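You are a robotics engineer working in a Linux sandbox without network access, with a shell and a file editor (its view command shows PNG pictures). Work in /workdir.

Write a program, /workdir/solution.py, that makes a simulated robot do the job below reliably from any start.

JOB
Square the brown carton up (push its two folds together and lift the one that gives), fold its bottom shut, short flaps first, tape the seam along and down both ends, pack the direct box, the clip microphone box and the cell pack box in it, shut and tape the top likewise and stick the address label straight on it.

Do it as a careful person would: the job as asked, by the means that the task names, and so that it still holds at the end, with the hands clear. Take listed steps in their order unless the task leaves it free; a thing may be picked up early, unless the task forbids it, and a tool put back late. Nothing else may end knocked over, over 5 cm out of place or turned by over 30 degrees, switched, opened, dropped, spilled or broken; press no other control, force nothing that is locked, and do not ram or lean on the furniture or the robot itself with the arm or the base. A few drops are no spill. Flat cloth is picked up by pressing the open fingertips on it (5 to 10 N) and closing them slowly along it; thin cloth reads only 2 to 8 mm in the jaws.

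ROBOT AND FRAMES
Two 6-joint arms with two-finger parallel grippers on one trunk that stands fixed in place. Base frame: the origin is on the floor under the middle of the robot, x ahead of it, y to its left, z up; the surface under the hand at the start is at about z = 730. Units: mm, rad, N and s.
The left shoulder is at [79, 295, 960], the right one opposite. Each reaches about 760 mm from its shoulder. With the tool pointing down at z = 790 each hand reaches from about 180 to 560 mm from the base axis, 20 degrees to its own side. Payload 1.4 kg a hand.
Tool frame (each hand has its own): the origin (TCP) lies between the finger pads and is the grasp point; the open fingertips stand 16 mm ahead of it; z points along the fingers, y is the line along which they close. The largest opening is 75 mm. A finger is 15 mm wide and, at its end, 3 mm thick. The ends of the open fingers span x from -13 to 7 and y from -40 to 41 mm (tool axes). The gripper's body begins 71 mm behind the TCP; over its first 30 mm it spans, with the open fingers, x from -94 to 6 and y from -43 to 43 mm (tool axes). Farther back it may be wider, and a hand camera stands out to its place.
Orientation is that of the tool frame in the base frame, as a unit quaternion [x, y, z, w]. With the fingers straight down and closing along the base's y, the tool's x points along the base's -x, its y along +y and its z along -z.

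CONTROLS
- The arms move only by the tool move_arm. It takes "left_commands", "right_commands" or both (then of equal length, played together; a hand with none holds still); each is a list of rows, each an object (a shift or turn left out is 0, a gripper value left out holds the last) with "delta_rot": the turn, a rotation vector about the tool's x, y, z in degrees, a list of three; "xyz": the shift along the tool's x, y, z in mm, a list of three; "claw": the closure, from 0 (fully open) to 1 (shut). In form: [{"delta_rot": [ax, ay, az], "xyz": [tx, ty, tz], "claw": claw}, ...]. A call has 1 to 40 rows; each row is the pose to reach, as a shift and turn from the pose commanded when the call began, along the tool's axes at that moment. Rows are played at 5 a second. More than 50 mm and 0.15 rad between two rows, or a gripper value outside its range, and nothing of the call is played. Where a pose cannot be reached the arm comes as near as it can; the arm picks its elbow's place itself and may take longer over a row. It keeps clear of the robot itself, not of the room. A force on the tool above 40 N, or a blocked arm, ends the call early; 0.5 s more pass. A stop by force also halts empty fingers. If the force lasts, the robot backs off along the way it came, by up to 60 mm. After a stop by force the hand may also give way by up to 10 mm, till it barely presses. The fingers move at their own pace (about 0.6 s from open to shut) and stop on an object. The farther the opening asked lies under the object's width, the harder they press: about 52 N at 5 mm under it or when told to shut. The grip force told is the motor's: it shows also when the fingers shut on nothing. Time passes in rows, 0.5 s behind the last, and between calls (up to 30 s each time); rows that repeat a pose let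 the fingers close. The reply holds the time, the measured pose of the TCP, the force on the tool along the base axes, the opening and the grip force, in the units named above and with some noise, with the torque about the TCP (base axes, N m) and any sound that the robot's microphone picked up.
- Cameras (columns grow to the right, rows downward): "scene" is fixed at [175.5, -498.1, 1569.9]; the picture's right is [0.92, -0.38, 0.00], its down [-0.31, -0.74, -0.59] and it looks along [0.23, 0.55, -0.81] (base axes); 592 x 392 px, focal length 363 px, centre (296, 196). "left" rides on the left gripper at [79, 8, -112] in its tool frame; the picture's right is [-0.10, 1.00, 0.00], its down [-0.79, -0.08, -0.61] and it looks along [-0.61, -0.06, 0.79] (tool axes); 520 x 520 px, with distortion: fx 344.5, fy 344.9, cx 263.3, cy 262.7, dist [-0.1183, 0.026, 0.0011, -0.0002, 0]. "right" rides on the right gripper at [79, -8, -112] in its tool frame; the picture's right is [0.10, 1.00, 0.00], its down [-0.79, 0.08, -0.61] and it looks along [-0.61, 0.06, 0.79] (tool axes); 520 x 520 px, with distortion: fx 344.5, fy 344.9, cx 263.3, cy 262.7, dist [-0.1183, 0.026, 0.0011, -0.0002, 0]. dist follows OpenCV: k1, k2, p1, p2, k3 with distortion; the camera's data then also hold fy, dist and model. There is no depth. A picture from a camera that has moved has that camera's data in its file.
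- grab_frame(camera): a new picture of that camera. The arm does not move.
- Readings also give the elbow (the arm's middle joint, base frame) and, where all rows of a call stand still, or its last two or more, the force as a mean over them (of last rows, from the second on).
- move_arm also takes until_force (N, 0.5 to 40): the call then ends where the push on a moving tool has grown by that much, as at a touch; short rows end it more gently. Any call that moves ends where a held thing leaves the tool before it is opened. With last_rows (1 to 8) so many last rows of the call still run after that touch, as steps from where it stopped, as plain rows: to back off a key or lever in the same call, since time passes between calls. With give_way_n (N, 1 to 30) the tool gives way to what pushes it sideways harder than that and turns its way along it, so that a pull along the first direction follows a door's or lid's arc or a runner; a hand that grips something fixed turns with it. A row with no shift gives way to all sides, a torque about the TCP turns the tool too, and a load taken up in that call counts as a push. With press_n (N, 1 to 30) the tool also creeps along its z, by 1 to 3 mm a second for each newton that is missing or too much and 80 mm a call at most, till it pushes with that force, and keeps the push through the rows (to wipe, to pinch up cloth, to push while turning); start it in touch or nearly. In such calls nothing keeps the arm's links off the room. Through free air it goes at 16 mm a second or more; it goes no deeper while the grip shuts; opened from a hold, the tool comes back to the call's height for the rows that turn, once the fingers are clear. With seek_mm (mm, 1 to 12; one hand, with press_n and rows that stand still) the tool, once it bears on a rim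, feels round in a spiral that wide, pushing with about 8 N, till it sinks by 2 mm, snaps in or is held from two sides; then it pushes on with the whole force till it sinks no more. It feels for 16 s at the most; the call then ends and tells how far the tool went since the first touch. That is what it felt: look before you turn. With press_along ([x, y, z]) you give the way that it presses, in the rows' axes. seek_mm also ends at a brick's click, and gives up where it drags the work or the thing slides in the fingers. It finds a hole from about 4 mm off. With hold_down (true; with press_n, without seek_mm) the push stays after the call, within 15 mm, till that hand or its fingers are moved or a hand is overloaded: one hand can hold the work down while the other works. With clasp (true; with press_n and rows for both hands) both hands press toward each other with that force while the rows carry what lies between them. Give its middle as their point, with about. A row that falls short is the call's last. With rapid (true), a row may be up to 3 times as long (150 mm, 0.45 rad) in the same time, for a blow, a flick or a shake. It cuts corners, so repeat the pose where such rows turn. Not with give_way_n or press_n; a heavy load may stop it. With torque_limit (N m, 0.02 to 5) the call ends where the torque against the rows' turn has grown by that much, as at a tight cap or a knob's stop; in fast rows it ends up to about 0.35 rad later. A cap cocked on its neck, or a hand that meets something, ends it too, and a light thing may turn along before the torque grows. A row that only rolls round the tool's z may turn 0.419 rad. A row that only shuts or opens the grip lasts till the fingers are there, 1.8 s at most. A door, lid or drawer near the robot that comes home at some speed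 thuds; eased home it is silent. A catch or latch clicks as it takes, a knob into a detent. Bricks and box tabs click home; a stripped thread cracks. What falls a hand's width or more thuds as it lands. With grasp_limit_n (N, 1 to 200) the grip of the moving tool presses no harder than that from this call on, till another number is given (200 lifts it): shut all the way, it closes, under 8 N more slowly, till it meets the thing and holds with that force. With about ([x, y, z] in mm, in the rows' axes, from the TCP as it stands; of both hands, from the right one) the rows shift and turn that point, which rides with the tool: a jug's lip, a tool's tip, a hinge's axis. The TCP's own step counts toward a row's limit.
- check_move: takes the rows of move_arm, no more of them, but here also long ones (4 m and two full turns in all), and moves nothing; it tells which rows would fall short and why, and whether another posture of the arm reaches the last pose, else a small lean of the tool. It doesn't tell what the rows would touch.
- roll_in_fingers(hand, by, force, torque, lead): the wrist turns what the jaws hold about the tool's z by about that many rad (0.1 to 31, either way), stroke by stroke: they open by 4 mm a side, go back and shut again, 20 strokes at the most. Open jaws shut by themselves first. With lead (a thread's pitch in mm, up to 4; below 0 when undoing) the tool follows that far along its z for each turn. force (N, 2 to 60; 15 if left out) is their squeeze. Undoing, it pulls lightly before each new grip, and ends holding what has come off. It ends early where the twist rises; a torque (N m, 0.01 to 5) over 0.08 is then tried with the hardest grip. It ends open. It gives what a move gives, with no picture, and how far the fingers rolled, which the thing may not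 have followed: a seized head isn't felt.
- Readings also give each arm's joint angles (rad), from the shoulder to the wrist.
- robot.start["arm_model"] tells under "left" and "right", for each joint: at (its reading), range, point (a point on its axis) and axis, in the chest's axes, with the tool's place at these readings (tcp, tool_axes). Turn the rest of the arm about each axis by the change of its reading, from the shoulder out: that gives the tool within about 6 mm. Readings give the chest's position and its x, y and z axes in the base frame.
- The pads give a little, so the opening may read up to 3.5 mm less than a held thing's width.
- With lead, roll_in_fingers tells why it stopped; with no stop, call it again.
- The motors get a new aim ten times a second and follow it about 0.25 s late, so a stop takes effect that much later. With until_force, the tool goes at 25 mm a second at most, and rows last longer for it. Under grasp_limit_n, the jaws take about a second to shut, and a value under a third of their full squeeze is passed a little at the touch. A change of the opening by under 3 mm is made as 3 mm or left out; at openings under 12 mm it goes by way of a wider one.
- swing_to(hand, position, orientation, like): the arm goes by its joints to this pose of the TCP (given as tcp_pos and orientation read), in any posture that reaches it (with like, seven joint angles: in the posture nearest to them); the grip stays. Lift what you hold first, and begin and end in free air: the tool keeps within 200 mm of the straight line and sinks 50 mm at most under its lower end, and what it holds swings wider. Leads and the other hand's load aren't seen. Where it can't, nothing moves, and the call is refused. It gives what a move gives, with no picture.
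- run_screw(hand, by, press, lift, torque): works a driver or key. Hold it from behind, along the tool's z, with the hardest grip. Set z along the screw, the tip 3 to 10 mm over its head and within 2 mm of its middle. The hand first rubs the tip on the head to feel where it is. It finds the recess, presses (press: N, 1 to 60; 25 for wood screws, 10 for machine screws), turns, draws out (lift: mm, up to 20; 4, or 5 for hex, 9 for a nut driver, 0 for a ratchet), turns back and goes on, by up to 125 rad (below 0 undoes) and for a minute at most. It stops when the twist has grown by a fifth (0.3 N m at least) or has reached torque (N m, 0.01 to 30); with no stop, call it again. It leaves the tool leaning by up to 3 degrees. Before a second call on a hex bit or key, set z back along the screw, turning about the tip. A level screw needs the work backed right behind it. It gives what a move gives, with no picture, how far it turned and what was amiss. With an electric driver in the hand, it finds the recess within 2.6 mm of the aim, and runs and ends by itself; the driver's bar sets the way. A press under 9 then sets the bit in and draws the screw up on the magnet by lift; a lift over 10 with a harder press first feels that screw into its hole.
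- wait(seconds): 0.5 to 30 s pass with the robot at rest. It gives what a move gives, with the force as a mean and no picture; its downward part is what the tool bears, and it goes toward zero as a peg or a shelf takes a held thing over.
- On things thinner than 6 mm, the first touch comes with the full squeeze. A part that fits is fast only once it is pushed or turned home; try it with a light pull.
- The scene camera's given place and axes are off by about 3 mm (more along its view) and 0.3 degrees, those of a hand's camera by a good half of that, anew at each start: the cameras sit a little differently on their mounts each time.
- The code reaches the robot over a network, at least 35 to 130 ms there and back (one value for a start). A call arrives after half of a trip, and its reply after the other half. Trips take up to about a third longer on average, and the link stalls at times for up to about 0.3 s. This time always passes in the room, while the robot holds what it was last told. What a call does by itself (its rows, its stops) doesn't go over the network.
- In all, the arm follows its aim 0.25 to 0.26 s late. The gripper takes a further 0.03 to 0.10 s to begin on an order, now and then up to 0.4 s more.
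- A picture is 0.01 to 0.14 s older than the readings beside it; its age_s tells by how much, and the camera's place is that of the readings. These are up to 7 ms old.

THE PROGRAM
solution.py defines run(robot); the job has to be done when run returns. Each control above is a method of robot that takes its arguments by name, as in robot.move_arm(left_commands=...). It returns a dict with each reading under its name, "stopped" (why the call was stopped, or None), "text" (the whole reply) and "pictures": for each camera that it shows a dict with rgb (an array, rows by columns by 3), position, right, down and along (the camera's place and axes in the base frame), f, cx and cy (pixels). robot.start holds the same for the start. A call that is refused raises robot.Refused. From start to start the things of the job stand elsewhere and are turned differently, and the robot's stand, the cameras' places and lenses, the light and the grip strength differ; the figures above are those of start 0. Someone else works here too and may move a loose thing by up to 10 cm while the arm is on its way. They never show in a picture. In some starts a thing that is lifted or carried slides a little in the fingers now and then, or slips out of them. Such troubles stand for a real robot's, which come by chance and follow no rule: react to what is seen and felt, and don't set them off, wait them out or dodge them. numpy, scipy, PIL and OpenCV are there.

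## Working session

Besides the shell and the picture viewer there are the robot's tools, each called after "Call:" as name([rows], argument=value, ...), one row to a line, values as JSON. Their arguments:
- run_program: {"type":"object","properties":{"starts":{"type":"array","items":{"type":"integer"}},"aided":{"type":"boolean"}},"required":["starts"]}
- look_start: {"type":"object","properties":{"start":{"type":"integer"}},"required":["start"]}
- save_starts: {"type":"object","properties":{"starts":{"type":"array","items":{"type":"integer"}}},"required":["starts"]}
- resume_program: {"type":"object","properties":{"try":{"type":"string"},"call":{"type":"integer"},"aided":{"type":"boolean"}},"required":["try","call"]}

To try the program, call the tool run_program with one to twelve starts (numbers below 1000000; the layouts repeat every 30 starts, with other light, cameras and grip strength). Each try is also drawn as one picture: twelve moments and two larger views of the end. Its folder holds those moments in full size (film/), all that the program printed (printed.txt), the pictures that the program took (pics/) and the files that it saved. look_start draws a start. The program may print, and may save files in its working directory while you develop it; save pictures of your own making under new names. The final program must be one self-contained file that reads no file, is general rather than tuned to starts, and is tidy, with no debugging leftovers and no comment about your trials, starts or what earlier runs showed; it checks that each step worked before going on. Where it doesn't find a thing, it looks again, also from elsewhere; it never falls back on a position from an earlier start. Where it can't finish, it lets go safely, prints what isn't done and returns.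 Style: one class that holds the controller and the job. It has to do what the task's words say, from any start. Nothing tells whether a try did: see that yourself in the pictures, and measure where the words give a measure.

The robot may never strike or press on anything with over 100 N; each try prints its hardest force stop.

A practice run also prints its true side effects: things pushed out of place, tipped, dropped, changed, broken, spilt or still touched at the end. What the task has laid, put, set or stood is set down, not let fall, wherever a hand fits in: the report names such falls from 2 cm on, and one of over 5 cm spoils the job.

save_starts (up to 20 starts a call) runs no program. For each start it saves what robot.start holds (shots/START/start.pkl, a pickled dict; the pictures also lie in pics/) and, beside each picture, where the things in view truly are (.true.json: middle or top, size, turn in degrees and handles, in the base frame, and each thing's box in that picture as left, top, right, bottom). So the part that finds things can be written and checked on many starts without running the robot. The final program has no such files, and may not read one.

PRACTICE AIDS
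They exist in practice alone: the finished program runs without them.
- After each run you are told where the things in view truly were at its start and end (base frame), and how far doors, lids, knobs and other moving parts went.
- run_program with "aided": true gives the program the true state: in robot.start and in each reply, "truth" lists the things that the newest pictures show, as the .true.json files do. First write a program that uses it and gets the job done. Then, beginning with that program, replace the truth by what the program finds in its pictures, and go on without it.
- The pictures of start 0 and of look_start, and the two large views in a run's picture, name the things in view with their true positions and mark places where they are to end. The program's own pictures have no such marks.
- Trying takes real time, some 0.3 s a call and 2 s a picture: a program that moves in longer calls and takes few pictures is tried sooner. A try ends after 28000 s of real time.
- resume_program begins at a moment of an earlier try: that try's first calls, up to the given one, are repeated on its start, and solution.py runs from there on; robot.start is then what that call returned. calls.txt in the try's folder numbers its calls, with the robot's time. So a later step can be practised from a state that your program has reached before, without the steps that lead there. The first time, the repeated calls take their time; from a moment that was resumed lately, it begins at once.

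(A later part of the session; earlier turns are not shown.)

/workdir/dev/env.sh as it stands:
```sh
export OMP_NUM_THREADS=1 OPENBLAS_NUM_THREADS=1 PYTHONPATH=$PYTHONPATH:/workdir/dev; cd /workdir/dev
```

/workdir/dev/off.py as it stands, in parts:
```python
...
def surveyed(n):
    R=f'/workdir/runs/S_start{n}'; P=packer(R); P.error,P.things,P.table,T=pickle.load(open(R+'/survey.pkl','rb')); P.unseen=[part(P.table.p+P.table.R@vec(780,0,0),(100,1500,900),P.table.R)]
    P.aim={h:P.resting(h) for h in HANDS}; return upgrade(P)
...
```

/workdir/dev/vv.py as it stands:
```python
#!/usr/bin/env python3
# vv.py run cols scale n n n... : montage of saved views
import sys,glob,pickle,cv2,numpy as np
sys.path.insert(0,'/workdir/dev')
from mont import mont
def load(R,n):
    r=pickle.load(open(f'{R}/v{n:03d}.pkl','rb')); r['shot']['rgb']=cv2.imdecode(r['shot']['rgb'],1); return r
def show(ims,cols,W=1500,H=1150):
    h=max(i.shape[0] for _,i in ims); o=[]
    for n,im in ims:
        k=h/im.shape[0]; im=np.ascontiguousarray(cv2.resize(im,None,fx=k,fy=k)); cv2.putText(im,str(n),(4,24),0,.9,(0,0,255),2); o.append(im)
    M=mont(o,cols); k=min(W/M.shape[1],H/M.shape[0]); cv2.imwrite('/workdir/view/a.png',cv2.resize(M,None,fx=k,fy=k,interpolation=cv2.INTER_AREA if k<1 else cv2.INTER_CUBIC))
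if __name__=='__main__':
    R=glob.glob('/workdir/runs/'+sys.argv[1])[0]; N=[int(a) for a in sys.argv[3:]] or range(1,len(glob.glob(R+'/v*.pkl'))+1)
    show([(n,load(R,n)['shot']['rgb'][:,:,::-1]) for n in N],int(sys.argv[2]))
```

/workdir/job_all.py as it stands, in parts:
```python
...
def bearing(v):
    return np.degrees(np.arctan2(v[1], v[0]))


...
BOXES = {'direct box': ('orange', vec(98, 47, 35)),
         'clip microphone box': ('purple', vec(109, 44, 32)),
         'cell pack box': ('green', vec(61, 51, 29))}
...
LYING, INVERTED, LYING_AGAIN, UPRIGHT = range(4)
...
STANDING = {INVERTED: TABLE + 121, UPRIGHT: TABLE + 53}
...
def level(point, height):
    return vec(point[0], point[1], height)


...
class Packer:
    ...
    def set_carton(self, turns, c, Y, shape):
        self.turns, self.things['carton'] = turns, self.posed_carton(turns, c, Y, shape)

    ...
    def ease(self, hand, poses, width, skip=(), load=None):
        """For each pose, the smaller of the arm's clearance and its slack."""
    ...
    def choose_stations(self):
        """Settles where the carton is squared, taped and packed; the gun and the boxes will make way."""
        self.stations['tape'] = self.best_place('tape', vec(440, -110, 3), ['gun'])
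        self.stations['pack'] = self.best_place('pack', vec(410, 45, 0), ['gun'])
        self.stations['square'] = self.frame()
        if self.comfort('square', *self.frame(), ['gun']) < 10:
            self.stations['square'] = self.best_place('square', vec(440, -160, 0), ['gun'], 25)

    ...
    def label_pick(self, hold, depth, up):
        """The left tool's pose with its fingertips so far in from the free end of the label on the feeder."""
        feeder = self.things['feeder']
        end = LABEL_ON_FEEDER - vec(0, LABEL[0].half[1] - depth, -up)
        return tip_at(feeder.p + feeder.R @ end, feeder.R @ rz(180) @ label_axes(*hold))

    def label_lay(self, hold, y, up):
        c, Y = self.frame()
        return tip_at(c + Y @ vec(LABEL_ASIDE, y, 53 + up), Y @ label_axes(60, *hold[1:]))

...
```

Call:
run_program(starts=[111,103,101,113], aided=true)

```text
start 111: the program ran to its end; ended at 139 s after 60 calls; force stops 0; side effects: post label is still touched; picture: runs/098_start111/film.png
truly, at the start (base frame, mm): brown carton middle [502.0, -213.0, 732.0], turned -65.0 degrees; direct box middle [486.0, 46.0, 748.0], turned 158.0 degrees; brown carton inside top [462.0, -232.0, 803.0], turned -65.0 degrees; clip microphone box middle [503.0, 144.0, 746.0], turned 165.0 degrees; cell pack box middle [702.0, 64.0, 745.0], turned 6.0 degrees; address label middle [666.0, -70.0, 805.0], turned -93.0 degrees; brown carton left bottom flap middle [415.0, -220.0, 738.0], turned to 0.0 degrees (shut 90.0, open 0.0); brown carton front bottom flap middle [424.0, -249.0, 732.0], turned to 0.0 degrees (shut 90.0, open 0.0); brown carton left wall middle [489.0, -186.0, 738.0], turned to 2.0 degrees (shut 90.0, open 0.0); brown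 carton left top flap middle [564.0, -151.0, 738.0], turned to 0.0 degrees (shut 90.0, open 0.0); brown carton back bottom flap middle [482.0, -376.0, 741.0], turned to 0.0 degrees (shut 90.0, open 0.0); brown carton front top flap middle [580.0, -177.0, 732.0], turned to 0.0 degrees (shut 90.0, open 0.0); brown carton back wall middle [561.0, -340.0, 741.0], turned to 178.0 degrees (shut 90.0, open 0.0)
truly, at the end (base frame, mm): direct box middle [486.0, 46.0, 748.0], turned 158.0 degrees; brown carton inside top [462.0, -232.0, 803.0], turned -65.0 degrees; clip microphone box middle [503.0, 144.0, 746.0], turned 165.0 degrees; cell pack box middle [702.0, 64.0, 745.0], turned 6.0 degrees; address label middle [636.0, -67.0, 885.0], turned -93.0 degrees; label feeder middle [704.0, -72.0, 767.0], turned -93.0 degrees; brown carton left top flap middle [564.0, -151.0, 738.0], turned to 0.0 degrees (shut 90.0, open 0.0); brown carton front top flap middle [580.0, -177.0, 732.0], turned to 0.0 degrees (shut 90.0, open 0.0); brown carton left wall middle [489.0, -186.0, 738.0], turned to 2.0 degrees (shut 90.0, open 0.0); brown carton back top flap middle [639.0, -304.0, 741.0], turned to 0.0 degrees (shut 90.0, open 0.0); brown carton left bottom flap middle [415.0, -220.0, 738.0], turned to 0.0 degrees (shut 90.0, open 0.0); brown carton front bottom flap middle [424.0, -249.0, 732.0], turned to 0.0 degrees (shut 90.0, open 0.0); brown carton back wall middle [561.0, -340.0, 741.0], turned to 178.0 degrees (shut 90.0, open 0.0); brown carton back bottom flap middle [482.0, -376.0, 741.0], turned to 0.0 degrees (shut 90.0, open 0.0); carton leaflet middle [930.0, -309.0, 863.0], turned -89.0 degrees
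truly, parts that move: brown carton left bottom flap turns from 90 (shut) to 0 (open) degrees: 0 at the start, 0 to 0 on the way, 0 at the end; brown carton front bottom flap turns from 90 (shut) to 0 (open) degrees: 0 at the start, 0 to 0 on the way, 0 at the end; brown carton left wall turns from 90 (shut) to 0 (open) degrees: 2 at the start, 2 to 2 on the way, 2 at the end; brown carton left top flap turns from 90 (shut) to 0 (open) degrees: 0 at the start, 0 to 0 on the way, 0 at the end; brown carton back bottom flap turns from 90 (shut) to 0 (open) degrees: 0 at the start, 0 to 0 on the way, 0 at the end; brown carton front top flap turns from 90 (shut) to 0 (open) degrees: 0 at the start, 0 to 0 on the way, 0 at the end; brown carton back wall turns from 90 (shut) to 0 (open) degrees: 178 at the start, 178 to 178 on the way, 178 at the end; brown carton back top flap turns from 90 (shut) to 0 (open) degrees: 0 at the start, 0 to 0 on the way, 0 at the end

start 103: the program ran to its end; ended at 176 s after 73 calls; force stops 0; side effects: post label is still touched; picture: runs/098_start103/film.png
truly, at the start (base frame, mm): direct box middle [438.0, -60.0, 748.0], turned -179.0 degrees; brown carton inside top [455.0, -220.0, 803.0], turned -96.0 degrees; clip microphone box middle [414.0, 84.0, 746.0], turned 46.0 degrees; cell pack box middle [601.0, 45.0, 745.0], turned -2.0 degrees; address label middle [721.0, -46.0, 805.0], turned -90.0 degrees; brown carton left bottom flap middle [420.0, -186.0, 738.0], turned to 0.0 degrees (shut 90.0, open 0.0); brown carton front bottom flap middle [413.0, -215.0, 732.0], turned to 0.0 degrees (shut 90.0, open 0.0); brown carton back bottom flap middle [399.0, -354.0, 741.0], turned to 0.0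 degrees (shut 90.0, open 0.0); brown carton left wall middle [502.0, -194.0, 738.0], turned to 2.0 degrees (shut 90.0, open 0.0); brown carton back wall middle [485.0, -363.0, 741.0], turned to 178.0 degrees (shut 90.0, open 0.0); brown carton left top flap middle [584.0, -203.0, 738.0], turned to 0.0 degrees (shut 90.0, open 0.0); brown carton front top flap middle [585.0, -233.0, 732.0], turned to 0.0 degrees (shut 90.0, open 0.0); brown carton back top flap middle [570.0, -373.0, 741.0], turned to 0.0 degrees (shut 90.0, open 0.0)
truly, at the end (base frame, mm): brown carton middle [499.0, -224.0, 732.0], turned -96.0 degrees; direct box middle [438.0, -60.0, 748.0], turned -179.0 degrees; brown carton inside top [455.0, -220.0, 803.0], turned -96.0 degrees; clip microphone box middle [414.0, 84.0, 746.0], turned 46.0 degrees; cell pack box middle [601.0, 45.0, 745.0], turned -2.0 degrees; address label middle [691.0, -42.0, 883.0], turned -90.0 degrees; label feeder middle [759.0, -46.0, 767.0], turned -90.0 degrees; brown carton left top flap middle [584.0, -203.0, 738.0], turned to 0.0 degrees (shut 90.0, open 0.0); brown carton front top flap middle [585.0, -233.0, 732.0], turned to 0.0 degrees (shut 90.0, open 0.0); brown carton left wall middle [502.0, -194.0, 738.0], turned to 2.0 degrees (shut 90.0, open 0.0); brown carton left bottom flap middle [420.0, -186.0, 738.0], turned to 0.0 degrees (shut 90.0, open 0.0); brown carton front bottom flap middle [413.0, -215.0, 732.0], turned to 0.0 degrees (shut 90.0, open 0.0); brown carton back top flap middle [570.0, -373.0, 741.0], turned to 0.0 degrees (shut 90.0, open 0.0); brown carton back wall middle [485.0, -363.0, 741.0], turned to 178.0 degrees (shut 90.0, open 0.0); carton leaflet middle [907.0, -346.0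, 863.0], turned -90.0 degrees; brown carton back bottom flap middle [399.0, -354.0, 741.0], turned to 0.0 degrees (shut 90.0, open 0.0)
truly, parts that move: brown carton left bottom flap turns from 90 (shut) to 0 (open) degrees: 0 at the start, 0 to 0 on the way, 0 at the end; brown carton front bottom flap turns from 90 (shut) to 0 (open) degrees: 0 at the start, 0 to 0 on the way, 0 at the end; brown carton back bottom flap turns from 90 (shut) to 0 (open) degrees: 0 at the start, 0 to 0 on the way, 0 at the end; brown carton left wall turns from 90 (shut) to 0 (open) degrees: 2 at the start, 2 to 2 on the way, 2 at the end; brown carton back wall turns from 90 (shut) to 0 (open) degrees: 178 at the start, 178 to 178 on the way, 178 at the end; brown carton left top flap turns from 90 (shut) to 0 (open) degrees: 0 at the start, 0 to 0 on the way, 0 at the end; brown carton front top flap turns from 90 (shut) to 0 (open) degrees: 0 at the start, 0 to 0 on the way, 0 at the end; brown carton back top flap turns from 90 (shut) to 0 (open) degrees: 0 at the start, 0 to 0 on the way, 0 at the end

start 101: the program ran to its end; ended at 136 s after 60 calls; force stops 0; side effects: post label is still touched; picture: runs/098_start101/film.png
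truly, at the start (base frame, mm): brown carton middle [404.0, -100.0, 732.0], turned -107.0 degrees; direct box middle [397.0, 335.0, 748.0], turned -143.0 degrees; brown carton inside top [361.0, -87.0, 803.0], turned -107.0 degrees; clip microphone box middle [402.0, 199.0, 746.0], turned -168.0 degrees; cell pack box middle [548.0, 88.0, 745.0], turned -44.0 degrees; address label middle [661.0, 177.0, 805.0], turned -79.0 degrees; brown carton left bottom flap middle [333.0, -47.0, 738.0], turned to 0.0 degrees (shut 90.0, open 0.0); brown carton front bottom flap middle [321.0, -75.0, 732.0], turned to 0.0 degrees (shut 90.0, open 0.0); brown carton back bottom flap middle [280.0, -209.0, 741.0], turned to 0.0 degrees (shut 90.0, open 0.0); brown carton left wall middle [412.0, -71.0, 738.0], turned to 2.0 degrees (shut 90.0, open 0.0); brown carton back wall middle [363.0, -234.0, 741.0], turned to 178.0 degrees (shut 90.0, open 0.0); brown carton left top flap middle [491.0, -95.0, 738.0], turned to 0.0 degrees (shut 90.0, open 0.0); brown carton front top flap middle [486.0, -125.0, 732.0], turned to 0.0 degrees (shut 90.0, open 0.0); brown carton back top flap middle [446.0, -259.0, 741.0], turned to 0.0 degrees (shut 90.0, open 0.0); label feeder middle [699.0, 184.0, 767.0], turned -79.0 degrees
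truly, at the end (base frame, mm): direct box middle [397.0, 335.0, 748.0], turned -143.0 degrees; brown carton inside top [361.0, -87.0, 803.0], turned -107.0 degrees; clip microphone box middle [402.0, 199.0, 746.0], turned -168.0 degrees; cell pack box middle [548.0, 88.0, 745.0], turned -44.0 degrees; address label middle [634.0, 173.0, 879.0], turned -80.0 degrees; label feeder middle [699.0, 184.0, 767.0], turned -79.0 degrees; brown carton left top flap middle [491.0, -95.0, 738.0], turned to 0.0 degrees (shut 90.0, open 0.0); brown carton left wall middle [412.0, -71.0, 738.0], turned to 2.0 degrees (shut 90.0, open 0.0); brown carton front top flap middle [486.0, -125.0, 732.0], turned to 0.0 degrees (shut 90.0, open 0.0); brown carton left bottom flap middle [333.0, -47.0, 738.0], turned to 0.0 degrees (shut 90.0, open 0.0); brown carton front bottom flap middle [321.0, -75.0, 732.0], turned to 0.0 degrees (shut 90.0, open 0.0); carton leaflet middle [810.0, -179.0, 863.0], turned -91.0 degrees
truly, parts that move: brown carton left bottom flap turns from 90 (shut) to 0 (open) degrees: 0 at the start, 0 to 0 on the way, 0 at the end; brown carton front bottom flap turns from 90 (shut) to 0 (open) degrees: 0 at the start, 0 to 0 on the way, 0 at the end; brown carton back bottom flap turns from 90 (shut) to 0 (open) degrees: 0 at the start, 0 to 0 on the way, 0 at the end; brown carton left wall turns from 90 (shut) to 0 (open) degrees: 2 at the start, 2 to 2 on the way, 2 at the end; brown carton back wall turns from 90 (shut) to 0 (open) degrees: 178 at the start, 178 to 178 on the way, 178 at the end; brown carton left top flap turns from 90 (shut) to 0 (open) degrees: 0 at the start, 0 to 0 on the way, 0 at the end; brown carton front top flap turns from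 90 (shut) to 0 (open) degrees: 0 at the start, 0 to 0 on the way, 0 at the end; brown carton back top flap turns from 90 (shut) to 0 (open) degrees: 0 at the start, 0 to 0 on the way, 0 at the end

start 113: the program ran to its end; ended at 143 s after 61 calls; force stops 0; side effects: post label is still touched; picture: runs/098_start113/film.png
truly, at the start (base frame, mm): brown carton middle [311.0, -230.0, 732.0], turned -61.0 degrees; direct box middle [405.0, 66.0, 748.0], turned -151.0 degrees; brown carton inside top [272.0, -251.0, 803.0], turned -61.0 degrees; clip microphone box middle [378.0, -36.0, 746.0], turned -171.0 degrees; cell pack box middle [556.0, -94.0, 745.0], turned 5.0 degrees; address label middle [539.0, 66.0, 805.0], turned -123.0 degrees; brown carton left wall middle [297.0, -203.0, 738.0], turned to 2.0 degrees (shut 90.0, open 0.0); brown carton left bottom flap middle [225.0, -243.0, 738.0], turned to 0.0 degrees (shut 90.0, open 0.0); brown carton front bottom flap middle [236.0, -271.0, 732.0], turned to 0.0 degrees (shut 90.0, open 0.0); brown carton back wall middle [379.0, -352.0, 741.0], turned to 178.0 degrees (shut 90.0, open 0.0); brown carton back bottom flap middle [303.0, -394.0, 741.0], turned to 0.0 degrees (shut 90.0, open 0.0); brown carton left top flap middle [369.0, -164.0, 738.0], turned to 0.0 degrees (shut 90.0, open 0.0); brown carton front top flap middle [387.0, -188.0, 732.0], turned to 0.0 degrees (shut 90.0, open 0.0); brown carton back top flap middle [454.0, -311.0, 741.0], turned to 0.0 degrees (shut 90.0, open 0.0); blue tape gun middle [429.0, -614.0, 759.0], turned 21.0 degrees
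truly, at the end (base frame, mm): brown carton middle [311.0, -230.0, 732.0], turned -61.0 degrees; direct box middle [405.0, 66.0, 748.0], turned -151.0 degrees; brown carton inside top [272.0, -251.0, 803.0], turned -61.0 degrees; clip microphone box middle [378.0, -36.0, 746.0], turned -171.0 degrees; cell pack box middle [556.0, -94.0, 745.0], turned 5.0 degrees; address label middle [513.0, 79.0, 882.0], turned -125.0 degrees; label feeder middle [571.0, 45.0, 767.0], turned -123.0 degrees; brown carton left top flap middle [369.0, -164.0, 738.0], turned to 0.0 degrees (shut 90.0, open 0.0); brown carton front top flap middle [387.0, -188.0, 732.0], turned to 0.0 degrees (shut 90.0, open 0.0); brown carton left wall middle [297.0, -203.0, 738.0], turned to 2.0 degrees (shut 90.0, open 0.0); brown carton back bottom flap middle [303.0, -394.0, 741.0], turned to 0.0 degrees (shut 90.0, open 0.0); brown carton front bottom flap middle [236.0, -271.0, 732.0], turned to 0.0 degrees (shut 90.0, open 0.0)
truly, parts that move: brown carton left wall turns from 90 (shut) to 0 (open) degrees: 2 at the start, 2 to 2 on the way, 2 at the end; brown carton left bottom flap turns from 90 (shut) to 0 (open) degrees: 0 at the start, 0 to 0 on the way, 0 at the end; brown carton front bottom flap turns from 90 (shut) to 0 (open) degrees: 0 at the start, 0 to 0 on the way, 0 at the end; brown carton back wall turns from 90 (shut) to 0 (open) degrees: 178 at the start, 178 to 178 on the way, 178 at the end; brown carton back bottom flap turns from 90 (shut) to 0 (open) degrees: 0 at the start, 0 to 0 on the way, 0 at the end; brown carton left top flap turns from 90 (shut) to 0 (open) degrees: 0 at the start, 0 to 0 on the way, 0 at the end; brown carton front top flap turns from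 90 (shut) to 0 (open) degrees: 0 at the start, 0 to 0 on the way, 0 at the end; brown carton back top flap turns from 90 (shut) to 0 (open) degrees: 0 at the start, 0 to 0 on the way, 0 at the end
```

```bash
cd /workdir; for s in 111 103 101 113; do echo == $s; grep -v "see " runs/098_start$s/log.txt | cut -c1-200; done
```

```text
== 111
[98] hold (56, 0, 0) 15
[130] tip (0 14 1) lead (0 0 0) (707 -67 768) e(3 5 0) 0 tilt0
[133] (13, 15) 0.3 52.1 ([667.0, -69.0, 818.0], 14) 
[135] (10, 45) 0.3 52.0 ([658.0, -66.0, 832.0], 38) 
[136] (0, 70) 0.3 52.1 ([647.0, -68.0, 855.0], 40) 
[139] (-10, 100) 0.3 51.3 ([636.0, -67.0, 885.0], 40) 
[139] pics from 24
[139] OFF with (56, 0, 0)
== 103
[101] hold (56, 15, 1) 14
[131] views_around
[167] tip (1 12 -2) lead (-1 -2 -2) (753 -37 768) e(-6 9 0) 1 tilt0
[170] (13, 15) 0.0 50.9 ([720.0, -44.0, 816.0], 9) 
[172] (10, 45) 0.0 51.1 ([714.0, -42.0, 830.0], 34) 
[174] (0, 70) 0.0 50.2 ([700.0, -43.0, 853.0], 40) 
[176] (-10, 100) 0.0 50.2 ([691.0, -42.0, 883.0], 40) 
[176] pics from 29
[176] OFF with (56, 15, 1)
== 101
[97] hold (56, 0, 1) 15
[127] tip (-1 14 1) lead (0 0 0) (691 187 768) e(-8 3 0) -0 tilt0
[130] (13, 15) 0.0 47.6 ([662.0, 179.0, 815.0], 5) 
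[132] (10, 45) 0.0 47.5 ([656.0, 179.0, 829.0], 32) 
[134] (0, 70) 0.0 47.8 ([644.0, 176.0, 850.0], 40) 
[136] (-10, 100) 0.0 47.5 ([634.0, 173.0, 879.0], 41) 
[136] pics from 24
[136] OFF with (56, 0, 1)
== 113
[101] hold (56, 0, 1) 15
[133] tip (-1 12 3) lead (1 1 1) (568 41 768) e(-3 -4 0) -0 tilt0
[136] (13, 15) 0.0 54.3 ([539.0, 65.0, 816.0], 7) 
[138] (10, 45) 0.0 54.5 ([532.0, 69.0, 830.0], 34) 
[140] (0, 70) 0.0 54.2 ([522.0, 74.0, 852.0], 40) 
[143] (-10, 100) 0.0 54.5 ([513.0, 79.0, 882.0], 40) 
[143] pics from 24
[143] OFF with (56, 0, 1)
```

```bash
cd /workdir; . dev/env.sh; ls /workdir/runs/097_start111/ /workdir/runs/097_start111/film; sed -n '838,875p' /workdir/runs/097_start111/calls.txt | tr '\n' ';'; ls /workdir/runs/097_start111/pics | grep png | sed 's/.png//' | awk -F_ '$1>=815 && $1<=872' | tr '\n' ' '; cat > /tmp/p.py <<'E'
from off import *
for n in (51,81,21,111):
    g=glob.glob(f'/workdir/runs/S_start*')
R=[r for r in g if int(r.split('start')[-1])%30==21][0]; n=int(R.split('start')[-1]); print(R)
P=surveyed(n); P.choose_stations(); c,Y=P.stations['tape']; print(c,bearing(Y[:,0]))
P.set_carton(UPRIGHT,level(c,STANDING[UPRIGHT]),Y,np.r_[90,[90]*8])
for b in BOXES: del P.things[b]
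plans=[]
for hold in itertools.product((72, 80, 64, 56), range(-45, 46, 15), (0, 1)):
    pick = [P.label_pick(hold, *at) for at in ((-25, 20), (13, 0), (-10, 80))]
    lay = [P.label_lay(hold, *at) for at in ((31, 12), (30, 90), (80, 40))]
    a,b=P.ease('left', pick, 26, ['feeder']),P.ease('left', lay, 10, ['carton', *BOXES])
    plans.append((min(*a,*b,15)- 0.06 * abs(hold[1]) - 0.15 * abs(hold[0] - 72),hold,a,b))
for p in sorted(plans,key=lambda p:-p[0])[:8]: print(p)
E
python3 /tmp/p.py
```

```text
/workdir/runs/097_start111/:
calls.txt
film
film.png
pics
printed.txt
solution.py

/workdir/runs/097_start111/film:
00_0s.png
01_1188s.png
02_1398s.png
03_1462s.png
04_1517s.png
05_1572s.png
06_1617s.png
07_1633s.png
08_1661s.png
09_1680s.png
10_1721s.png
11_1743s.png
838 1485.3 s move_arm;839 1489.7 s move_arm;840 1489.8 s grab_frame;841 1489.8 s grab_frame;842 1490.3 s grab_frame;843 1490.3 s grab_frame;844 1491.5 s move_arm;845 1492.5 s move_arm;846 1493.5 s move_arm;847 1494.4 s move_arm;848 1496.4 s move_arm;849 1497.7 s move_arm;850 1503.7 s move_arm;851 1507.6 s move_arm;852 1507.7 s grab_frame;853 1507.7 s grab_frame;854 1507.9 s grab_frame;855 1508.7 s swing_to;856 1510.0 s move_arm;857 1510.8 s swing_to;858 1516.4 s move_arm;859 1516.4 s grab_frame;860 1516.6 s grab_frame;861 1516.7 s grab_frame;862 1523.0 s move_arm;863 1527.3 s move_arm;864 1527.3 s grab_frame;865 1527.4 s grab_frame;866 1527.5 s grab_frame;867 1529.0 s move_arm;868 1530.1 s move_arm;869 1532.1 s move_arm;870 1533.0 s move_arm;871 1534.8 s move_arm;872 1536.4 s move_arm;873 1536.5 s grab_frame;874 1536.5 s grab_frame;875 1536.6 s grab_frame;815_scene 818_scene 819_left 820_right 827_scene 828_left 829_right 832_scene 833_left 834_scene 835_left 844_scene 845_left 846_scene 851_scene 852_scene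 853_scene 856_scene 857_left 858_right 865_scene 866_left 867_right 870_scene 871_left 872_scene /workdir/runs/S_start51
[ 422. -119.  730.] -3.0000000000000004
(np.float64(1.1940171822522552), (56, 0, 0), array([ 3.6, 12.5, 15.9]), array([47.2, 47.2, 43.7]))
(np.float64(-1.0152204151868878), (56, 15, 0), array([ 2.3, 23.4, 24.5]), array([32.1, 32.1, 29.9]))
(np.float64(-4.73877353750943), (56, -15, 0), array([-1.4,  3.2,  0.6]), array([47.2, 47.2, 47.2]))
(np.float64(-12.272247563166761), (64, 0, 0), array([-11.1,  -5.8,  22.2]), array([47.2, 47.2, 43.7]))
(np.float64(-12.923132911315589), (64, 15, 0), array([-10.8,   4.5,  29.9]), array([32.1, 32.1, 29.9]))
(np.float64(-13.083581193451613), (64, -15, 0), array([-11. ,  -7.5,   7.8]), array([47.2, 47.2, 47.2]))
(np.float64(-20.454684968369687), (72, 15, 0), array([-19.6, -15.7,  35.8]), array([32.1, 32.1, 29.9]))
(np.float64(-24.57746696819496), (80, 15, 0), array([-19.6, -22.5,  23.1]), array([32.1, 32.1, 29.9]))
```

```bash
cd /workdir; . dev/env.sh; python3 - <<'E'
import cv2,numpy as np
R='/workdir/runs/097_start111/film/'
ims=[cv2.imread(R+n) for n in ('04_1517s.png','05_1572s.png','06_1617s.png','07_1633s.png','08_1661s.png','09_1680s.png')]
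print(ims[0].shape)
ims=[cv2.resize(i,(560,int(560*i.shape[0]/i.shape[1]))) for i in ims]
cv2.imwrite('/workdir/view/a.png',np.vstack([np.hstack(ims[:3]),np.hstack(ims[3:])]))
E
```

```text
(400, 640, 3)
```

View /workdir/view/a.png

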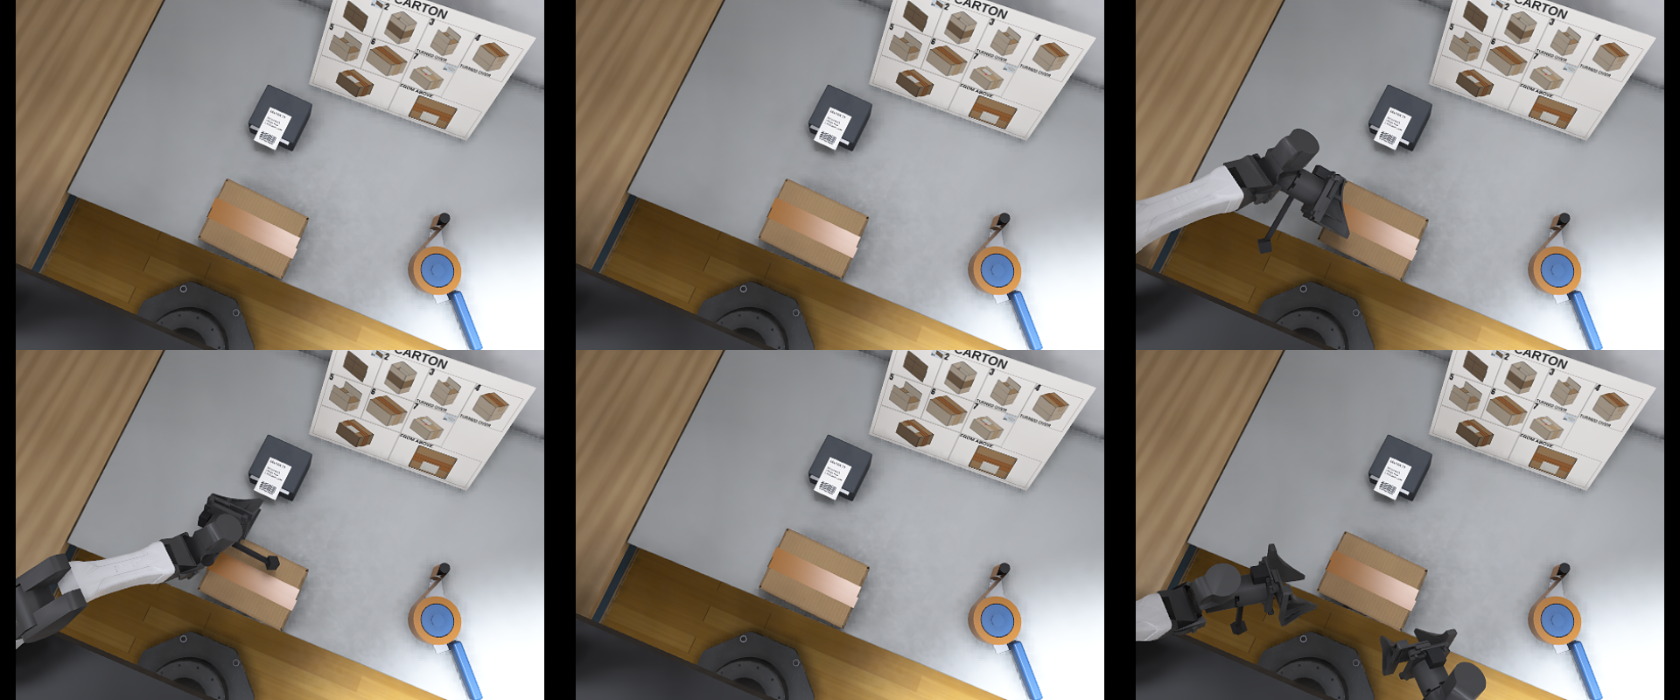

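```bash
cd /workdir; cat src/f_carton.py
```

```text
    # ------------------------------------------------------------------------------------------- squaring

    def seat_in_folds(self):
        """Sets a fingertip's edge into the groove of each fold of the flat carton, with a light touch."""
        self.approach('carton', lambda: {hand: at_fold(hand, *self.frame(), 10, 60) for hand in HANDS}, FOLD_WIDTH)
        c, Y = self.frame()
        lead, ground = {hand: np.zeros(3) for hand in HANDS}, {}

        def at(hand, out, up=0):
            return shifted(at_fold(hand, c, Y, out - 5 * (hand == 'left'), FOLD_HEIGHT[hand] + up), lead[hand])

        def lag():
            p, R = self.aimed('right')
            return (p + R @ FOLD_SPOT['right'] - self.spot('right', FOLD_SPOT['right'])) @ Y[:, 1]

        for hand in HANDS:
            above = at_fold(hand, c, Y, 11, 12)
            self.move({hand: above}, step=15, hold=1)
            lead[hand] = self.settle(hand, above)
            ground[hand] = self.feel(hand, -UP, FOLD_SPOT[hand], 28)[2] - FOLD_HEEL[hand]
            lead[hand][2] = ground[hand] - TABLE
            self.move({hand: at(hand, 11 + 5 * (hand == 'left'), 6)}, step=5)
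        self.move_both(at, (8, 3), (6,), step=3, hold=1)
        lead['right'][2] += ground['right'] + FOLD_HEIGHT['right'] - self.spot('right', FOLD_SPOT['right'])[2]
        free = lag()
        for out in np.arange(3, -14, -1.5):
            self.move_both(at, (out,), hold=1)
            if lag() > free + 2:
                return {hand: self.spot(hand, FOLD_SPOT[hand]) for hand in HANDS}
        raise RuntimeError('the fingers do not meet the folds')

    def raise_fold(self):
        """Pushes the folds together, lifts the right one and leads it up; gives where the right wall stands."""
        edge = self.seat_in_folds()
        Y = self.frame()[1]
        along = Y[:, 1]
        foot = level(edge['right'], TABLE + 4) + 143 * along

        def pressing(hand, point, force):
            return self.pushing(hand, tip_at(point, Y @ rx(FOLD_LEAN[hand]) @ DOWN, FOLD_SPOT[hand]), (point, force))

        def backing(force, down):
            return pressing('left', edge['left'] - FLEX * force * along, -force * along - down * UP)

        def squeezing(hand, force):
            if hand == 'left':
                return backing(force, 2 + 0.1 * force)
            up = np.interp(force, (3, 10), (0, 12))
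            return pressing(hand, edge[hand] + (FLEX * force + up ** 2 / 690) * along + up * UP, force * along)

        def raising(hand, shear):
            force = np.interp(shear, (20, 37, 65, 90), (16, 9, 5, 3.5))
            if hand == 'left':
                return backing(force, 1.5)
            rise = 2 * cos(shear) - np.interp(shear, (15, 90), (0, 4))
            point = foot + Y @ rx(-shear) @ vec(0, -141, -2) + rise * UP
            return pressing(hand, point, Y @ rx(0.41 * shear) @ vec(0, force, 0))

        def check_resistance():
            if (edge['left'] - self.spot('left', FOLD_SPOT['left'])) @ along > 20:
                raise RuntimeError('the carton has slipped from the fingers')

        for force in (3, 6, 10, 14, 17):
            self.move_both(squeezing, (force,), step=4, hold=1)
            check_resistance()
        for shears in ((12, 18, 24), (30, 36, 42, 48), range(54, 91, 6)):
            self.move_both(raising, *zip(shears), step=10, hold=1)
            check_resistance()
            self.set_carton(LYING, foot + (100 - 70 * cos(shears[-1])) * along, Y, np.r_[shears[-1], np.zeros(8)])
        return foot

    def overfold(self, foot, Y, start, farthest, seconds):
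        """Leads the top of the right wall to an angle, holds it there and leads it back to upright."""
        def bearing_down(shear, down, ahead):
            pose, point = in_notch(foot, Y, shear)
            return self.pushing('right', pose, (point, ahead * Y[:, 1] - down * UP))

        ahead = 2 * np.sign(farthest - start)
        self.move({'right': [bearing_down(a, 6, ahead) for a in np.linspace(start, farthest, 6)]}, step=10)
        self.dwell(seconds)
        self.move({'right': [bearing_down(a, 4, 0) for a in np.linspace(farthest, 89, 8)]}, step=10, hold=2)
        above = in_notch(foot, Y, 89, 10)[0]
        self.move({'right': [above, shifted(above, Y @ vec(0, -80, 20))]}, hold=2)
        self.set_carton(LYING, foot + 100 * Y[:, 1], Y, np.r_[90, np.zeros(8)])

    def square(self):
        """Opens the flat carton into a tube, and works its creases till they keep it square."""
        if self.things['carton'].shape[SHEAR] < 20:
            self.move_flat_carton()
            foot, Y = self.raise_fold(), self.frame()[1]
            pose, point = in_notch(foot, Y, 95)
            self.move({'right': self.pushing('right', pose, (point, Y @ vec(0, 2, -6)))})
            self.move({'left': [at_fold('left', foot + 26 * Y[:, 1], Y, out, up) for out, up in ((30, 15), (130, 60))]})
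            with self.keeping('right'):
                self.rest('left')
            self.overfold(foot, Y, 95, 135, 12)
        for seconds, tolerance in ((25, 4.5), (30, 6), (None, 9)):
            shear = self.look('carton', [10] + [2] * 8).shape[SHEAR]
            if abs(shear - 90) < tolerance:
                return
            if seconds:
                c, Y = self.frame()
                foot = level(c, TABLE + 4) - (100 - 70 * cos(shear)) * Y[:, 1]
                self.travel('right', in_notch(foot, Y, shear + 1, 35)[0], FOLD_WIDTH['right'])
                self.move({'right': in_notch(foot, Y, shear + 1, 5)[0]}, step=10)
                self.overfold(foot, Y, shear + 1, *((135, seconds) if shear < 90 else (140 - shear, 2)))
        raise RuntimeError('the carton is not square')

    # ------------------------------------------------------------------------------- turning and sliding it

    def open_end(self):
        """Where the flaps that point up, or toward the robot, begin in the carton's shape."""
        return BOTTOM if self.turns in (LYING, INVERTED) else TOP

    def tip_by_flap(self, place):
        """Stands the lying tube on its far end at a place, by the upper flap of its near end."""
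        self.rest('left')
        self.approach('carton', lambda: {'right': at_fork(*self.frame(), 0, 58, -35, 5)}, {'right': 45})
        (c, Y), foot = self.frame(), STANDING[self.turns + 1] - TABLE
        self.move({'right': at_fork(c, Y, 0, 58, 28, 5)}, step=10, hold=1)
        self.move({'right': [at_fork(hinged_at(c, Y, foot, a), Y, a, 58, 28, min(5 + 1.3 * a, 18))
                             for a in (4, 10, 17, 24, 32)]}, step=12, hold=1)
        start = hinged_at(c, Y, foot, 32)
        self.move({'right': [at_fork(start, Y, 32, 58, 28, low) for low in np.linspace(14, 0, 5)]},
                  width={'right': np.linspace(37, 0, 5)}, hold=3, grasp_limit_n=15)
        if self.reply['right_width'] < 1:
            raise RuntimeError('the flap is not between the fingers')
        way = []
        for share in np.linspace(0, 1, 8)[1:]:
            tipped = 32 + 58 * share
            middle, heading = blend((start, Y), place, min(1, 1.5 * share))
            height = hinged_at(c, Y, foot, tipped)[2] + 10 * min(1, 4 * share)
            way.append(at_fork(level(middle, height), heading, tipped, 90 - tipped, 28))
        self.move({'right': way}, hold=1)
        self.move({'right': at_fork(level(place[0], TABLE + foot + 1), place[1], 90, 0, 28)}, step=4, hold=1)
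        self.grip('right', 30)
        self.set_carton(self.turns + 1, *place, self.things['carton'].shape)
        p, R = self.aimed('right')
        self.move({'right': (p + 52 * UP, place[1] @ ry(-20) @ place[1].T @ R)}, step=15, hold=1)
        self.rest('right')

    def clasping(self, hand, point, Y, pitch, force, out=0):
        """The aim for a hand that presses the carton's end wall beside a point of its middle plane."""
        inward = -SIDE[hand] * Y[:, 1]
        pose = astride(hand, point, Y, pitch, CLASP_LEAN, out - FLEX * force)
        return self.pushing(hand, pose, (point - 104 * inward, force * (inward + 0.05 * UP)))

    def clasp_point(self, c, Y):
        return level(c, CLASP[self.turns][1]) + CLASP[self.turns][0] * Y[:, 0]

    def clasp(self, force):
        """Takes the carton between the hands."""
        pitch = CLASP[self.turns][2]

        def before(hand, out, up):
            c, Y = self.frame()
            return astride(hand, self.clasp_point(c, Y) + Y @ vec(-0.3 * out, 0, up), Y, pitch, CLASP_LEAN, out)

        self.approach('carton', lambda: {hand: before(hand, 22, 80) for hand in HANDS}, dict.fromkeys(HANDS, WIDEST))
        self.move_both(before, (16, 0))
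        self.move_both(before, (3, 0), step=10)
        self.move_both(self.clasping, (self.clasp_point(*self.frame()), self.frame()[1], pitch, force), step=6, hold=1)

    def tip_by_clasp(self, place):
        """Lays the standing carton down away from the robot, with its middle at a place.

        The hands turn it most of the way in the air. It comes down while it goes forward, so that the table
        drags its lower edge the way it has to turn.
        """
        self.clasp(10)
        (c, Y), end = self.frame(), level(place[0], TABLE + 118)
        start, way = self.clasp_point(c, Y), []
        for tipped in np.linspace(0, 72, 13):
            point, heading = blend((start, Y), (end - 50 * place[1][:, 0], place[1]), tipped / 72)
            height = TABLE + (start[2] - TABLE) * cos(tipped) + 118 * sin(tipped) + min(18, 3 * tipped)
            way.append((level(point, height), heading, CLASP[self.turns][2] - tipped, 10))
        Y = place[1]
        way += [(end + Y @ vec(x, 0, z), Y, -10, 10) for x, z in ((-30, 34), (-12, 14))]
        self.move_both(self.clasping, *way, step=12, hold=1)
        self.move_both(self.clasping, (end, Y, -10, 10), step=5, hold=1)
        self.move_both(self.clasping, (end, Y, -10, 0), step=6)
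        self.set_carton((self.turns + 1) % 4, *place, self.things['carton'].shape)
        self.move_both(self.clasping, (end + 10 * UP, Y, 0, 0, 25), (end + 70 * UP, Y, 10, 0, 40), step=15)

    def slide_way(self, place):
        """The places through which the squared carton best gets past the other things to a place."""
        start = self.frame()

        def lane(x, *shares):
            return [(vec(x, *c[1:]), Y) for c, Y in (blend(start, place, share) for share in shares)]

        def worth(way):
            legs = list(zip([start] + way, way))
            room = vec(*[[self.comfort('slide', *blend(*leg, share)) for share in (0.125, 0.375, 0.625, 0.875)]
                         for leg in legs])
            lengths = vec(*[np.linalg.norm((a[0] - b[0])[:2]) for a, b in legs])
            return -lengths @ (1 + (np.maximum(20 - room, 0) / 6) ** 2).mean(1)

        nearest = min(start[0][0], place[0][0])
        lanes = [lane(nearest - back, *shares) for back in (0, 15, 35) for shares in ((0, 1), (0.5, 1), (0, 0.5))]
        return max([stops + [place] for stops in [[]] + lanes], key=worth)

    def slide(self, place):
        """Slides the squared carton to a place."""
        way = self.slide_way(place)
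        self.clasp(8)
        pitch, end, Y = CLASP[self.turns][2], self.clasp_point(*place), place[1]
        self.move_both(self.clasping, *[(self.clasp_point(c, A), A, pitch, 8) for c, A in way], step=15, hold=1)
        self.move_both(self.clasping, (end, Y, pitch, 0), step=6)
        self.set_carton(self.turns, *place, self.things['carton'].shape)
        self.move_both(self.clasping, (end, Y, pitch, 0, 16), (end + Y @ vec(-7, 0, 80), Y, pitch, 0, 22))

    def bring(self, station):
        """Sees to it that the carton stands well for the work at a station."""
        place = self.stations[station]
        for allowance in (0, 0, 4, 8):
            self.look('carton')
            c, Y = self.frame()
            near = np.linalg.norm((c - place[0])[:2]) < 8 and angle_between(Y, place[1]) < 3
            if near or self.comfort(station, c, Y) > min(self.comfort(station, *place) - 4, 8) - allowance:
                return
            self.slide(place)
        raise RuntimeError('the carton does not come to its place')

    def turn_to(self, turns):
        """Tips the carton away from the robot till it stands on the wanted end."""
        c, Y = self.stations['tape']
        while self.turns != turns:
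            if self.comfort('turn', *self.frame()) < -8:
                self.slide((c, Y))
            if self.turns in STANDING:
                self.tip_by_clasp((c + 15 * Y[:, 0], Y))
            else:
                self.tip_by_flap((c, Y))
            self.find_carton()

    # ------------------------------------------------------------------------------------------------ flaps

    def folding(self, contact):
        """A function that gives a hand's aim for pushing a flap with a force."""
        c, Y = self.frame()

        def aim(hand, angle, force=0, radius=56, out=0, up=0):
            pose, point, way = contact(hand, c + up * UP, Y, angle, radius, out)
            return self.pushing(hand, pose, (point, force * way))
        return aim

    def lagging(self, hand, contact, angle):
        """How far a hand has stayed short of a flap's place at an angle."""
        pose, point, way = contact(hand, *self.frame(), angle)
        return (point - compose(self.pose(hand), compose(invert(pose), (point, pose[1])))[0]) @ way

    def set_flaps(self, first, angle):
        shape = self.things['carton'].shape.copy()
        shape[first:first + 2] = angle
        self.things['carton'].shape = shape

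    def fold_short_flaps(self):
        """Folds the short flaps far in and holds them there, so that they spring back no farther than level."""
        first = self.open_end()
        angle = self.things['carton'].shape[first:first + 2].min()
        start = (0, 0, 35, 65) if angle < -10 else (min(angle, 55), 0, 56, 25)
        self.approach('carton', lambda: {hand: self.folding(on_short_flap)(hand, *start) for hand in HANDS},
                      dict.fromkeys(HANDS, 0))
        aim = self.folding(on_short_flap)
        self.move_both(aim, *[(0, 2, 40, 15)] * bool(angle < -10), (start[0], 1), step=10, hold=1)
        self.move_both(aim, *[(a, min(5, 2 + a / 4)) for a in np.linspace(start[0], 145, 20)[1:]], step=10, hold=2)
        self.dwell(20)
        folded = min(self.lagging(hand, on_short_flap, 145) for hand in HANDS) < 7
        self.move_both(aim, *zip(np.linspace(130, 55, 6)), step=20)
        self.set_flaps(first, 85 if folded else 60)
        self.move({hand: shifted(self.aimed(hand), self.frame()[1] @ vec(0, 50 * SIDE[hand], 65)) for hand in HANDS})
        if not folded:
            raise RuntimeError('the short flaps do not go in')

    def fold_long_flaps(self):
        """Folds the long flaps shut and holds them there; they then stay more than half way down."""
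        self.approach('carton', lambda: {hand: self.folding(on_long_flap)(hand, 0, 0, 56, 30, 25) for hand in HANDS},
                      dict.fromkeys(HANDS, 0))
        aim, (c, Y) = self.folding(on_long_flap), self.frame()

        def leaving(hand, x, y, z):
            return tip_at(c + Y @ vec(SIDE[hand] * x, SIDE[hand] * y, z), Y @ sideways(hand, 52, 8))

        self.move_both(aim, (0, 0, 56, 18))
        self.move_both(aim, (0, 0, 56, 2), step=8, hold=1)
        for angles in (range(6, 43, 6), range(46, 96, 7)):
            self.move_both(aim, *[(a, min(6, 1 + a / 4)) for a in angles], step=10, hold=2)
            if max(self.lagging(hand, on_long_flap, angles[-1]) for hand in HANDS) > 8:
                self.move_both(aim, *zip(np.linspace(angles[-1], 0, 5)), (0, 0, 56, 18), (0, 0, 56, 30, 25), step=15)
                self.set_flaps(self.open_end(), 70)
                raise RuntimeError('a long flap catches on a short one')
        self.dwell(15)
        self.move_both(leaving, (28, 15, 110), step=10)
        self.set_flaps(self.open_end() + 2, 53)
        self.move_both(leaving, (0, 110, 125))

    def bend_flaps_out(self):
        """Bends the short flaps of the top outward, to make room for the hand."""
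        self.approach('carton', lambda: {hand: self.folding(inside_short_flap)(hand, 0, 0, 55, 22, 45)
                                         for hand in HANDS}, dict.fromkeys(HANDS, 50))
        aim = self.folding(inside_short_flap)
        self.move_both(aim, (0, 0, 55, 22))
        self.move_both(aim, (0, 0, 55, 2), step=8)
        self.move_both(aim, *[(a, min(4, 1 + a / 5)) for a in np.linspace(5, 75, 8)], step=10, hold=3)
        self.move_both(aim, *zip(np.linspace(65, 25, 5)), (25, 0, 100, 10, 20), step=15)
        self.set_flaps(TOP, -37)
        self.rest('right')
        if self.look('carton', [1] * 5 + [12, 12, 3, 3]).shape[TOP:TOP + 2].max() > -15:
            raise RuntimeError('a short flap is still in the way')
```

```bash
cd /workdir; . dev/env.sh; cat > fd.py <<'E'
# fd.py RUN x0 y0 x1 y1 : change of a patch over the scene pictures
import sys,glob,cv2,numpy as np
R=glob.glob('/workdir/runs/'+sys.argv[1].replace('_','_start'))[0]
fs=sorted(glob.glob(R+'/pics/*_scene.png'),key=lambda f:int(f.split('/')[-1].split('_')[0]))
x0,y0,x1,y1=map(int,sys.argv[2:6]); k=int(sys.argv[6]) if len(sys.argv)>6 else 1
a,b=(map(int,sys.argv[7:9]) if len(sys.argv)>7 else (0,9999))
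fs=[f for f in fs if a<=int(f.split('/')[-1].split('_')[0])<=b][::k]
ims=[]
for f in fs:
    im=cv2.imread(f)[y0:y1,x0:x1].copy(); cv2.putText(im,f.split('/')[-1].split('_')[0],(2,12),0,.45,(0,0,255),1); ims.append(im)
cols=1600//(x1-x0)
ims+=[0*ims[0]]*(-len(ims)%cols)
cv2.imwrite('/workdir/view/a.png',np.vstack([np.hstack(ims[i:i+cols]) for i in range(0,len(ims),cols)])); print(len(fs))
E
python3 fd.py 097_113 130 90 330 290 2
```

```text
41
```

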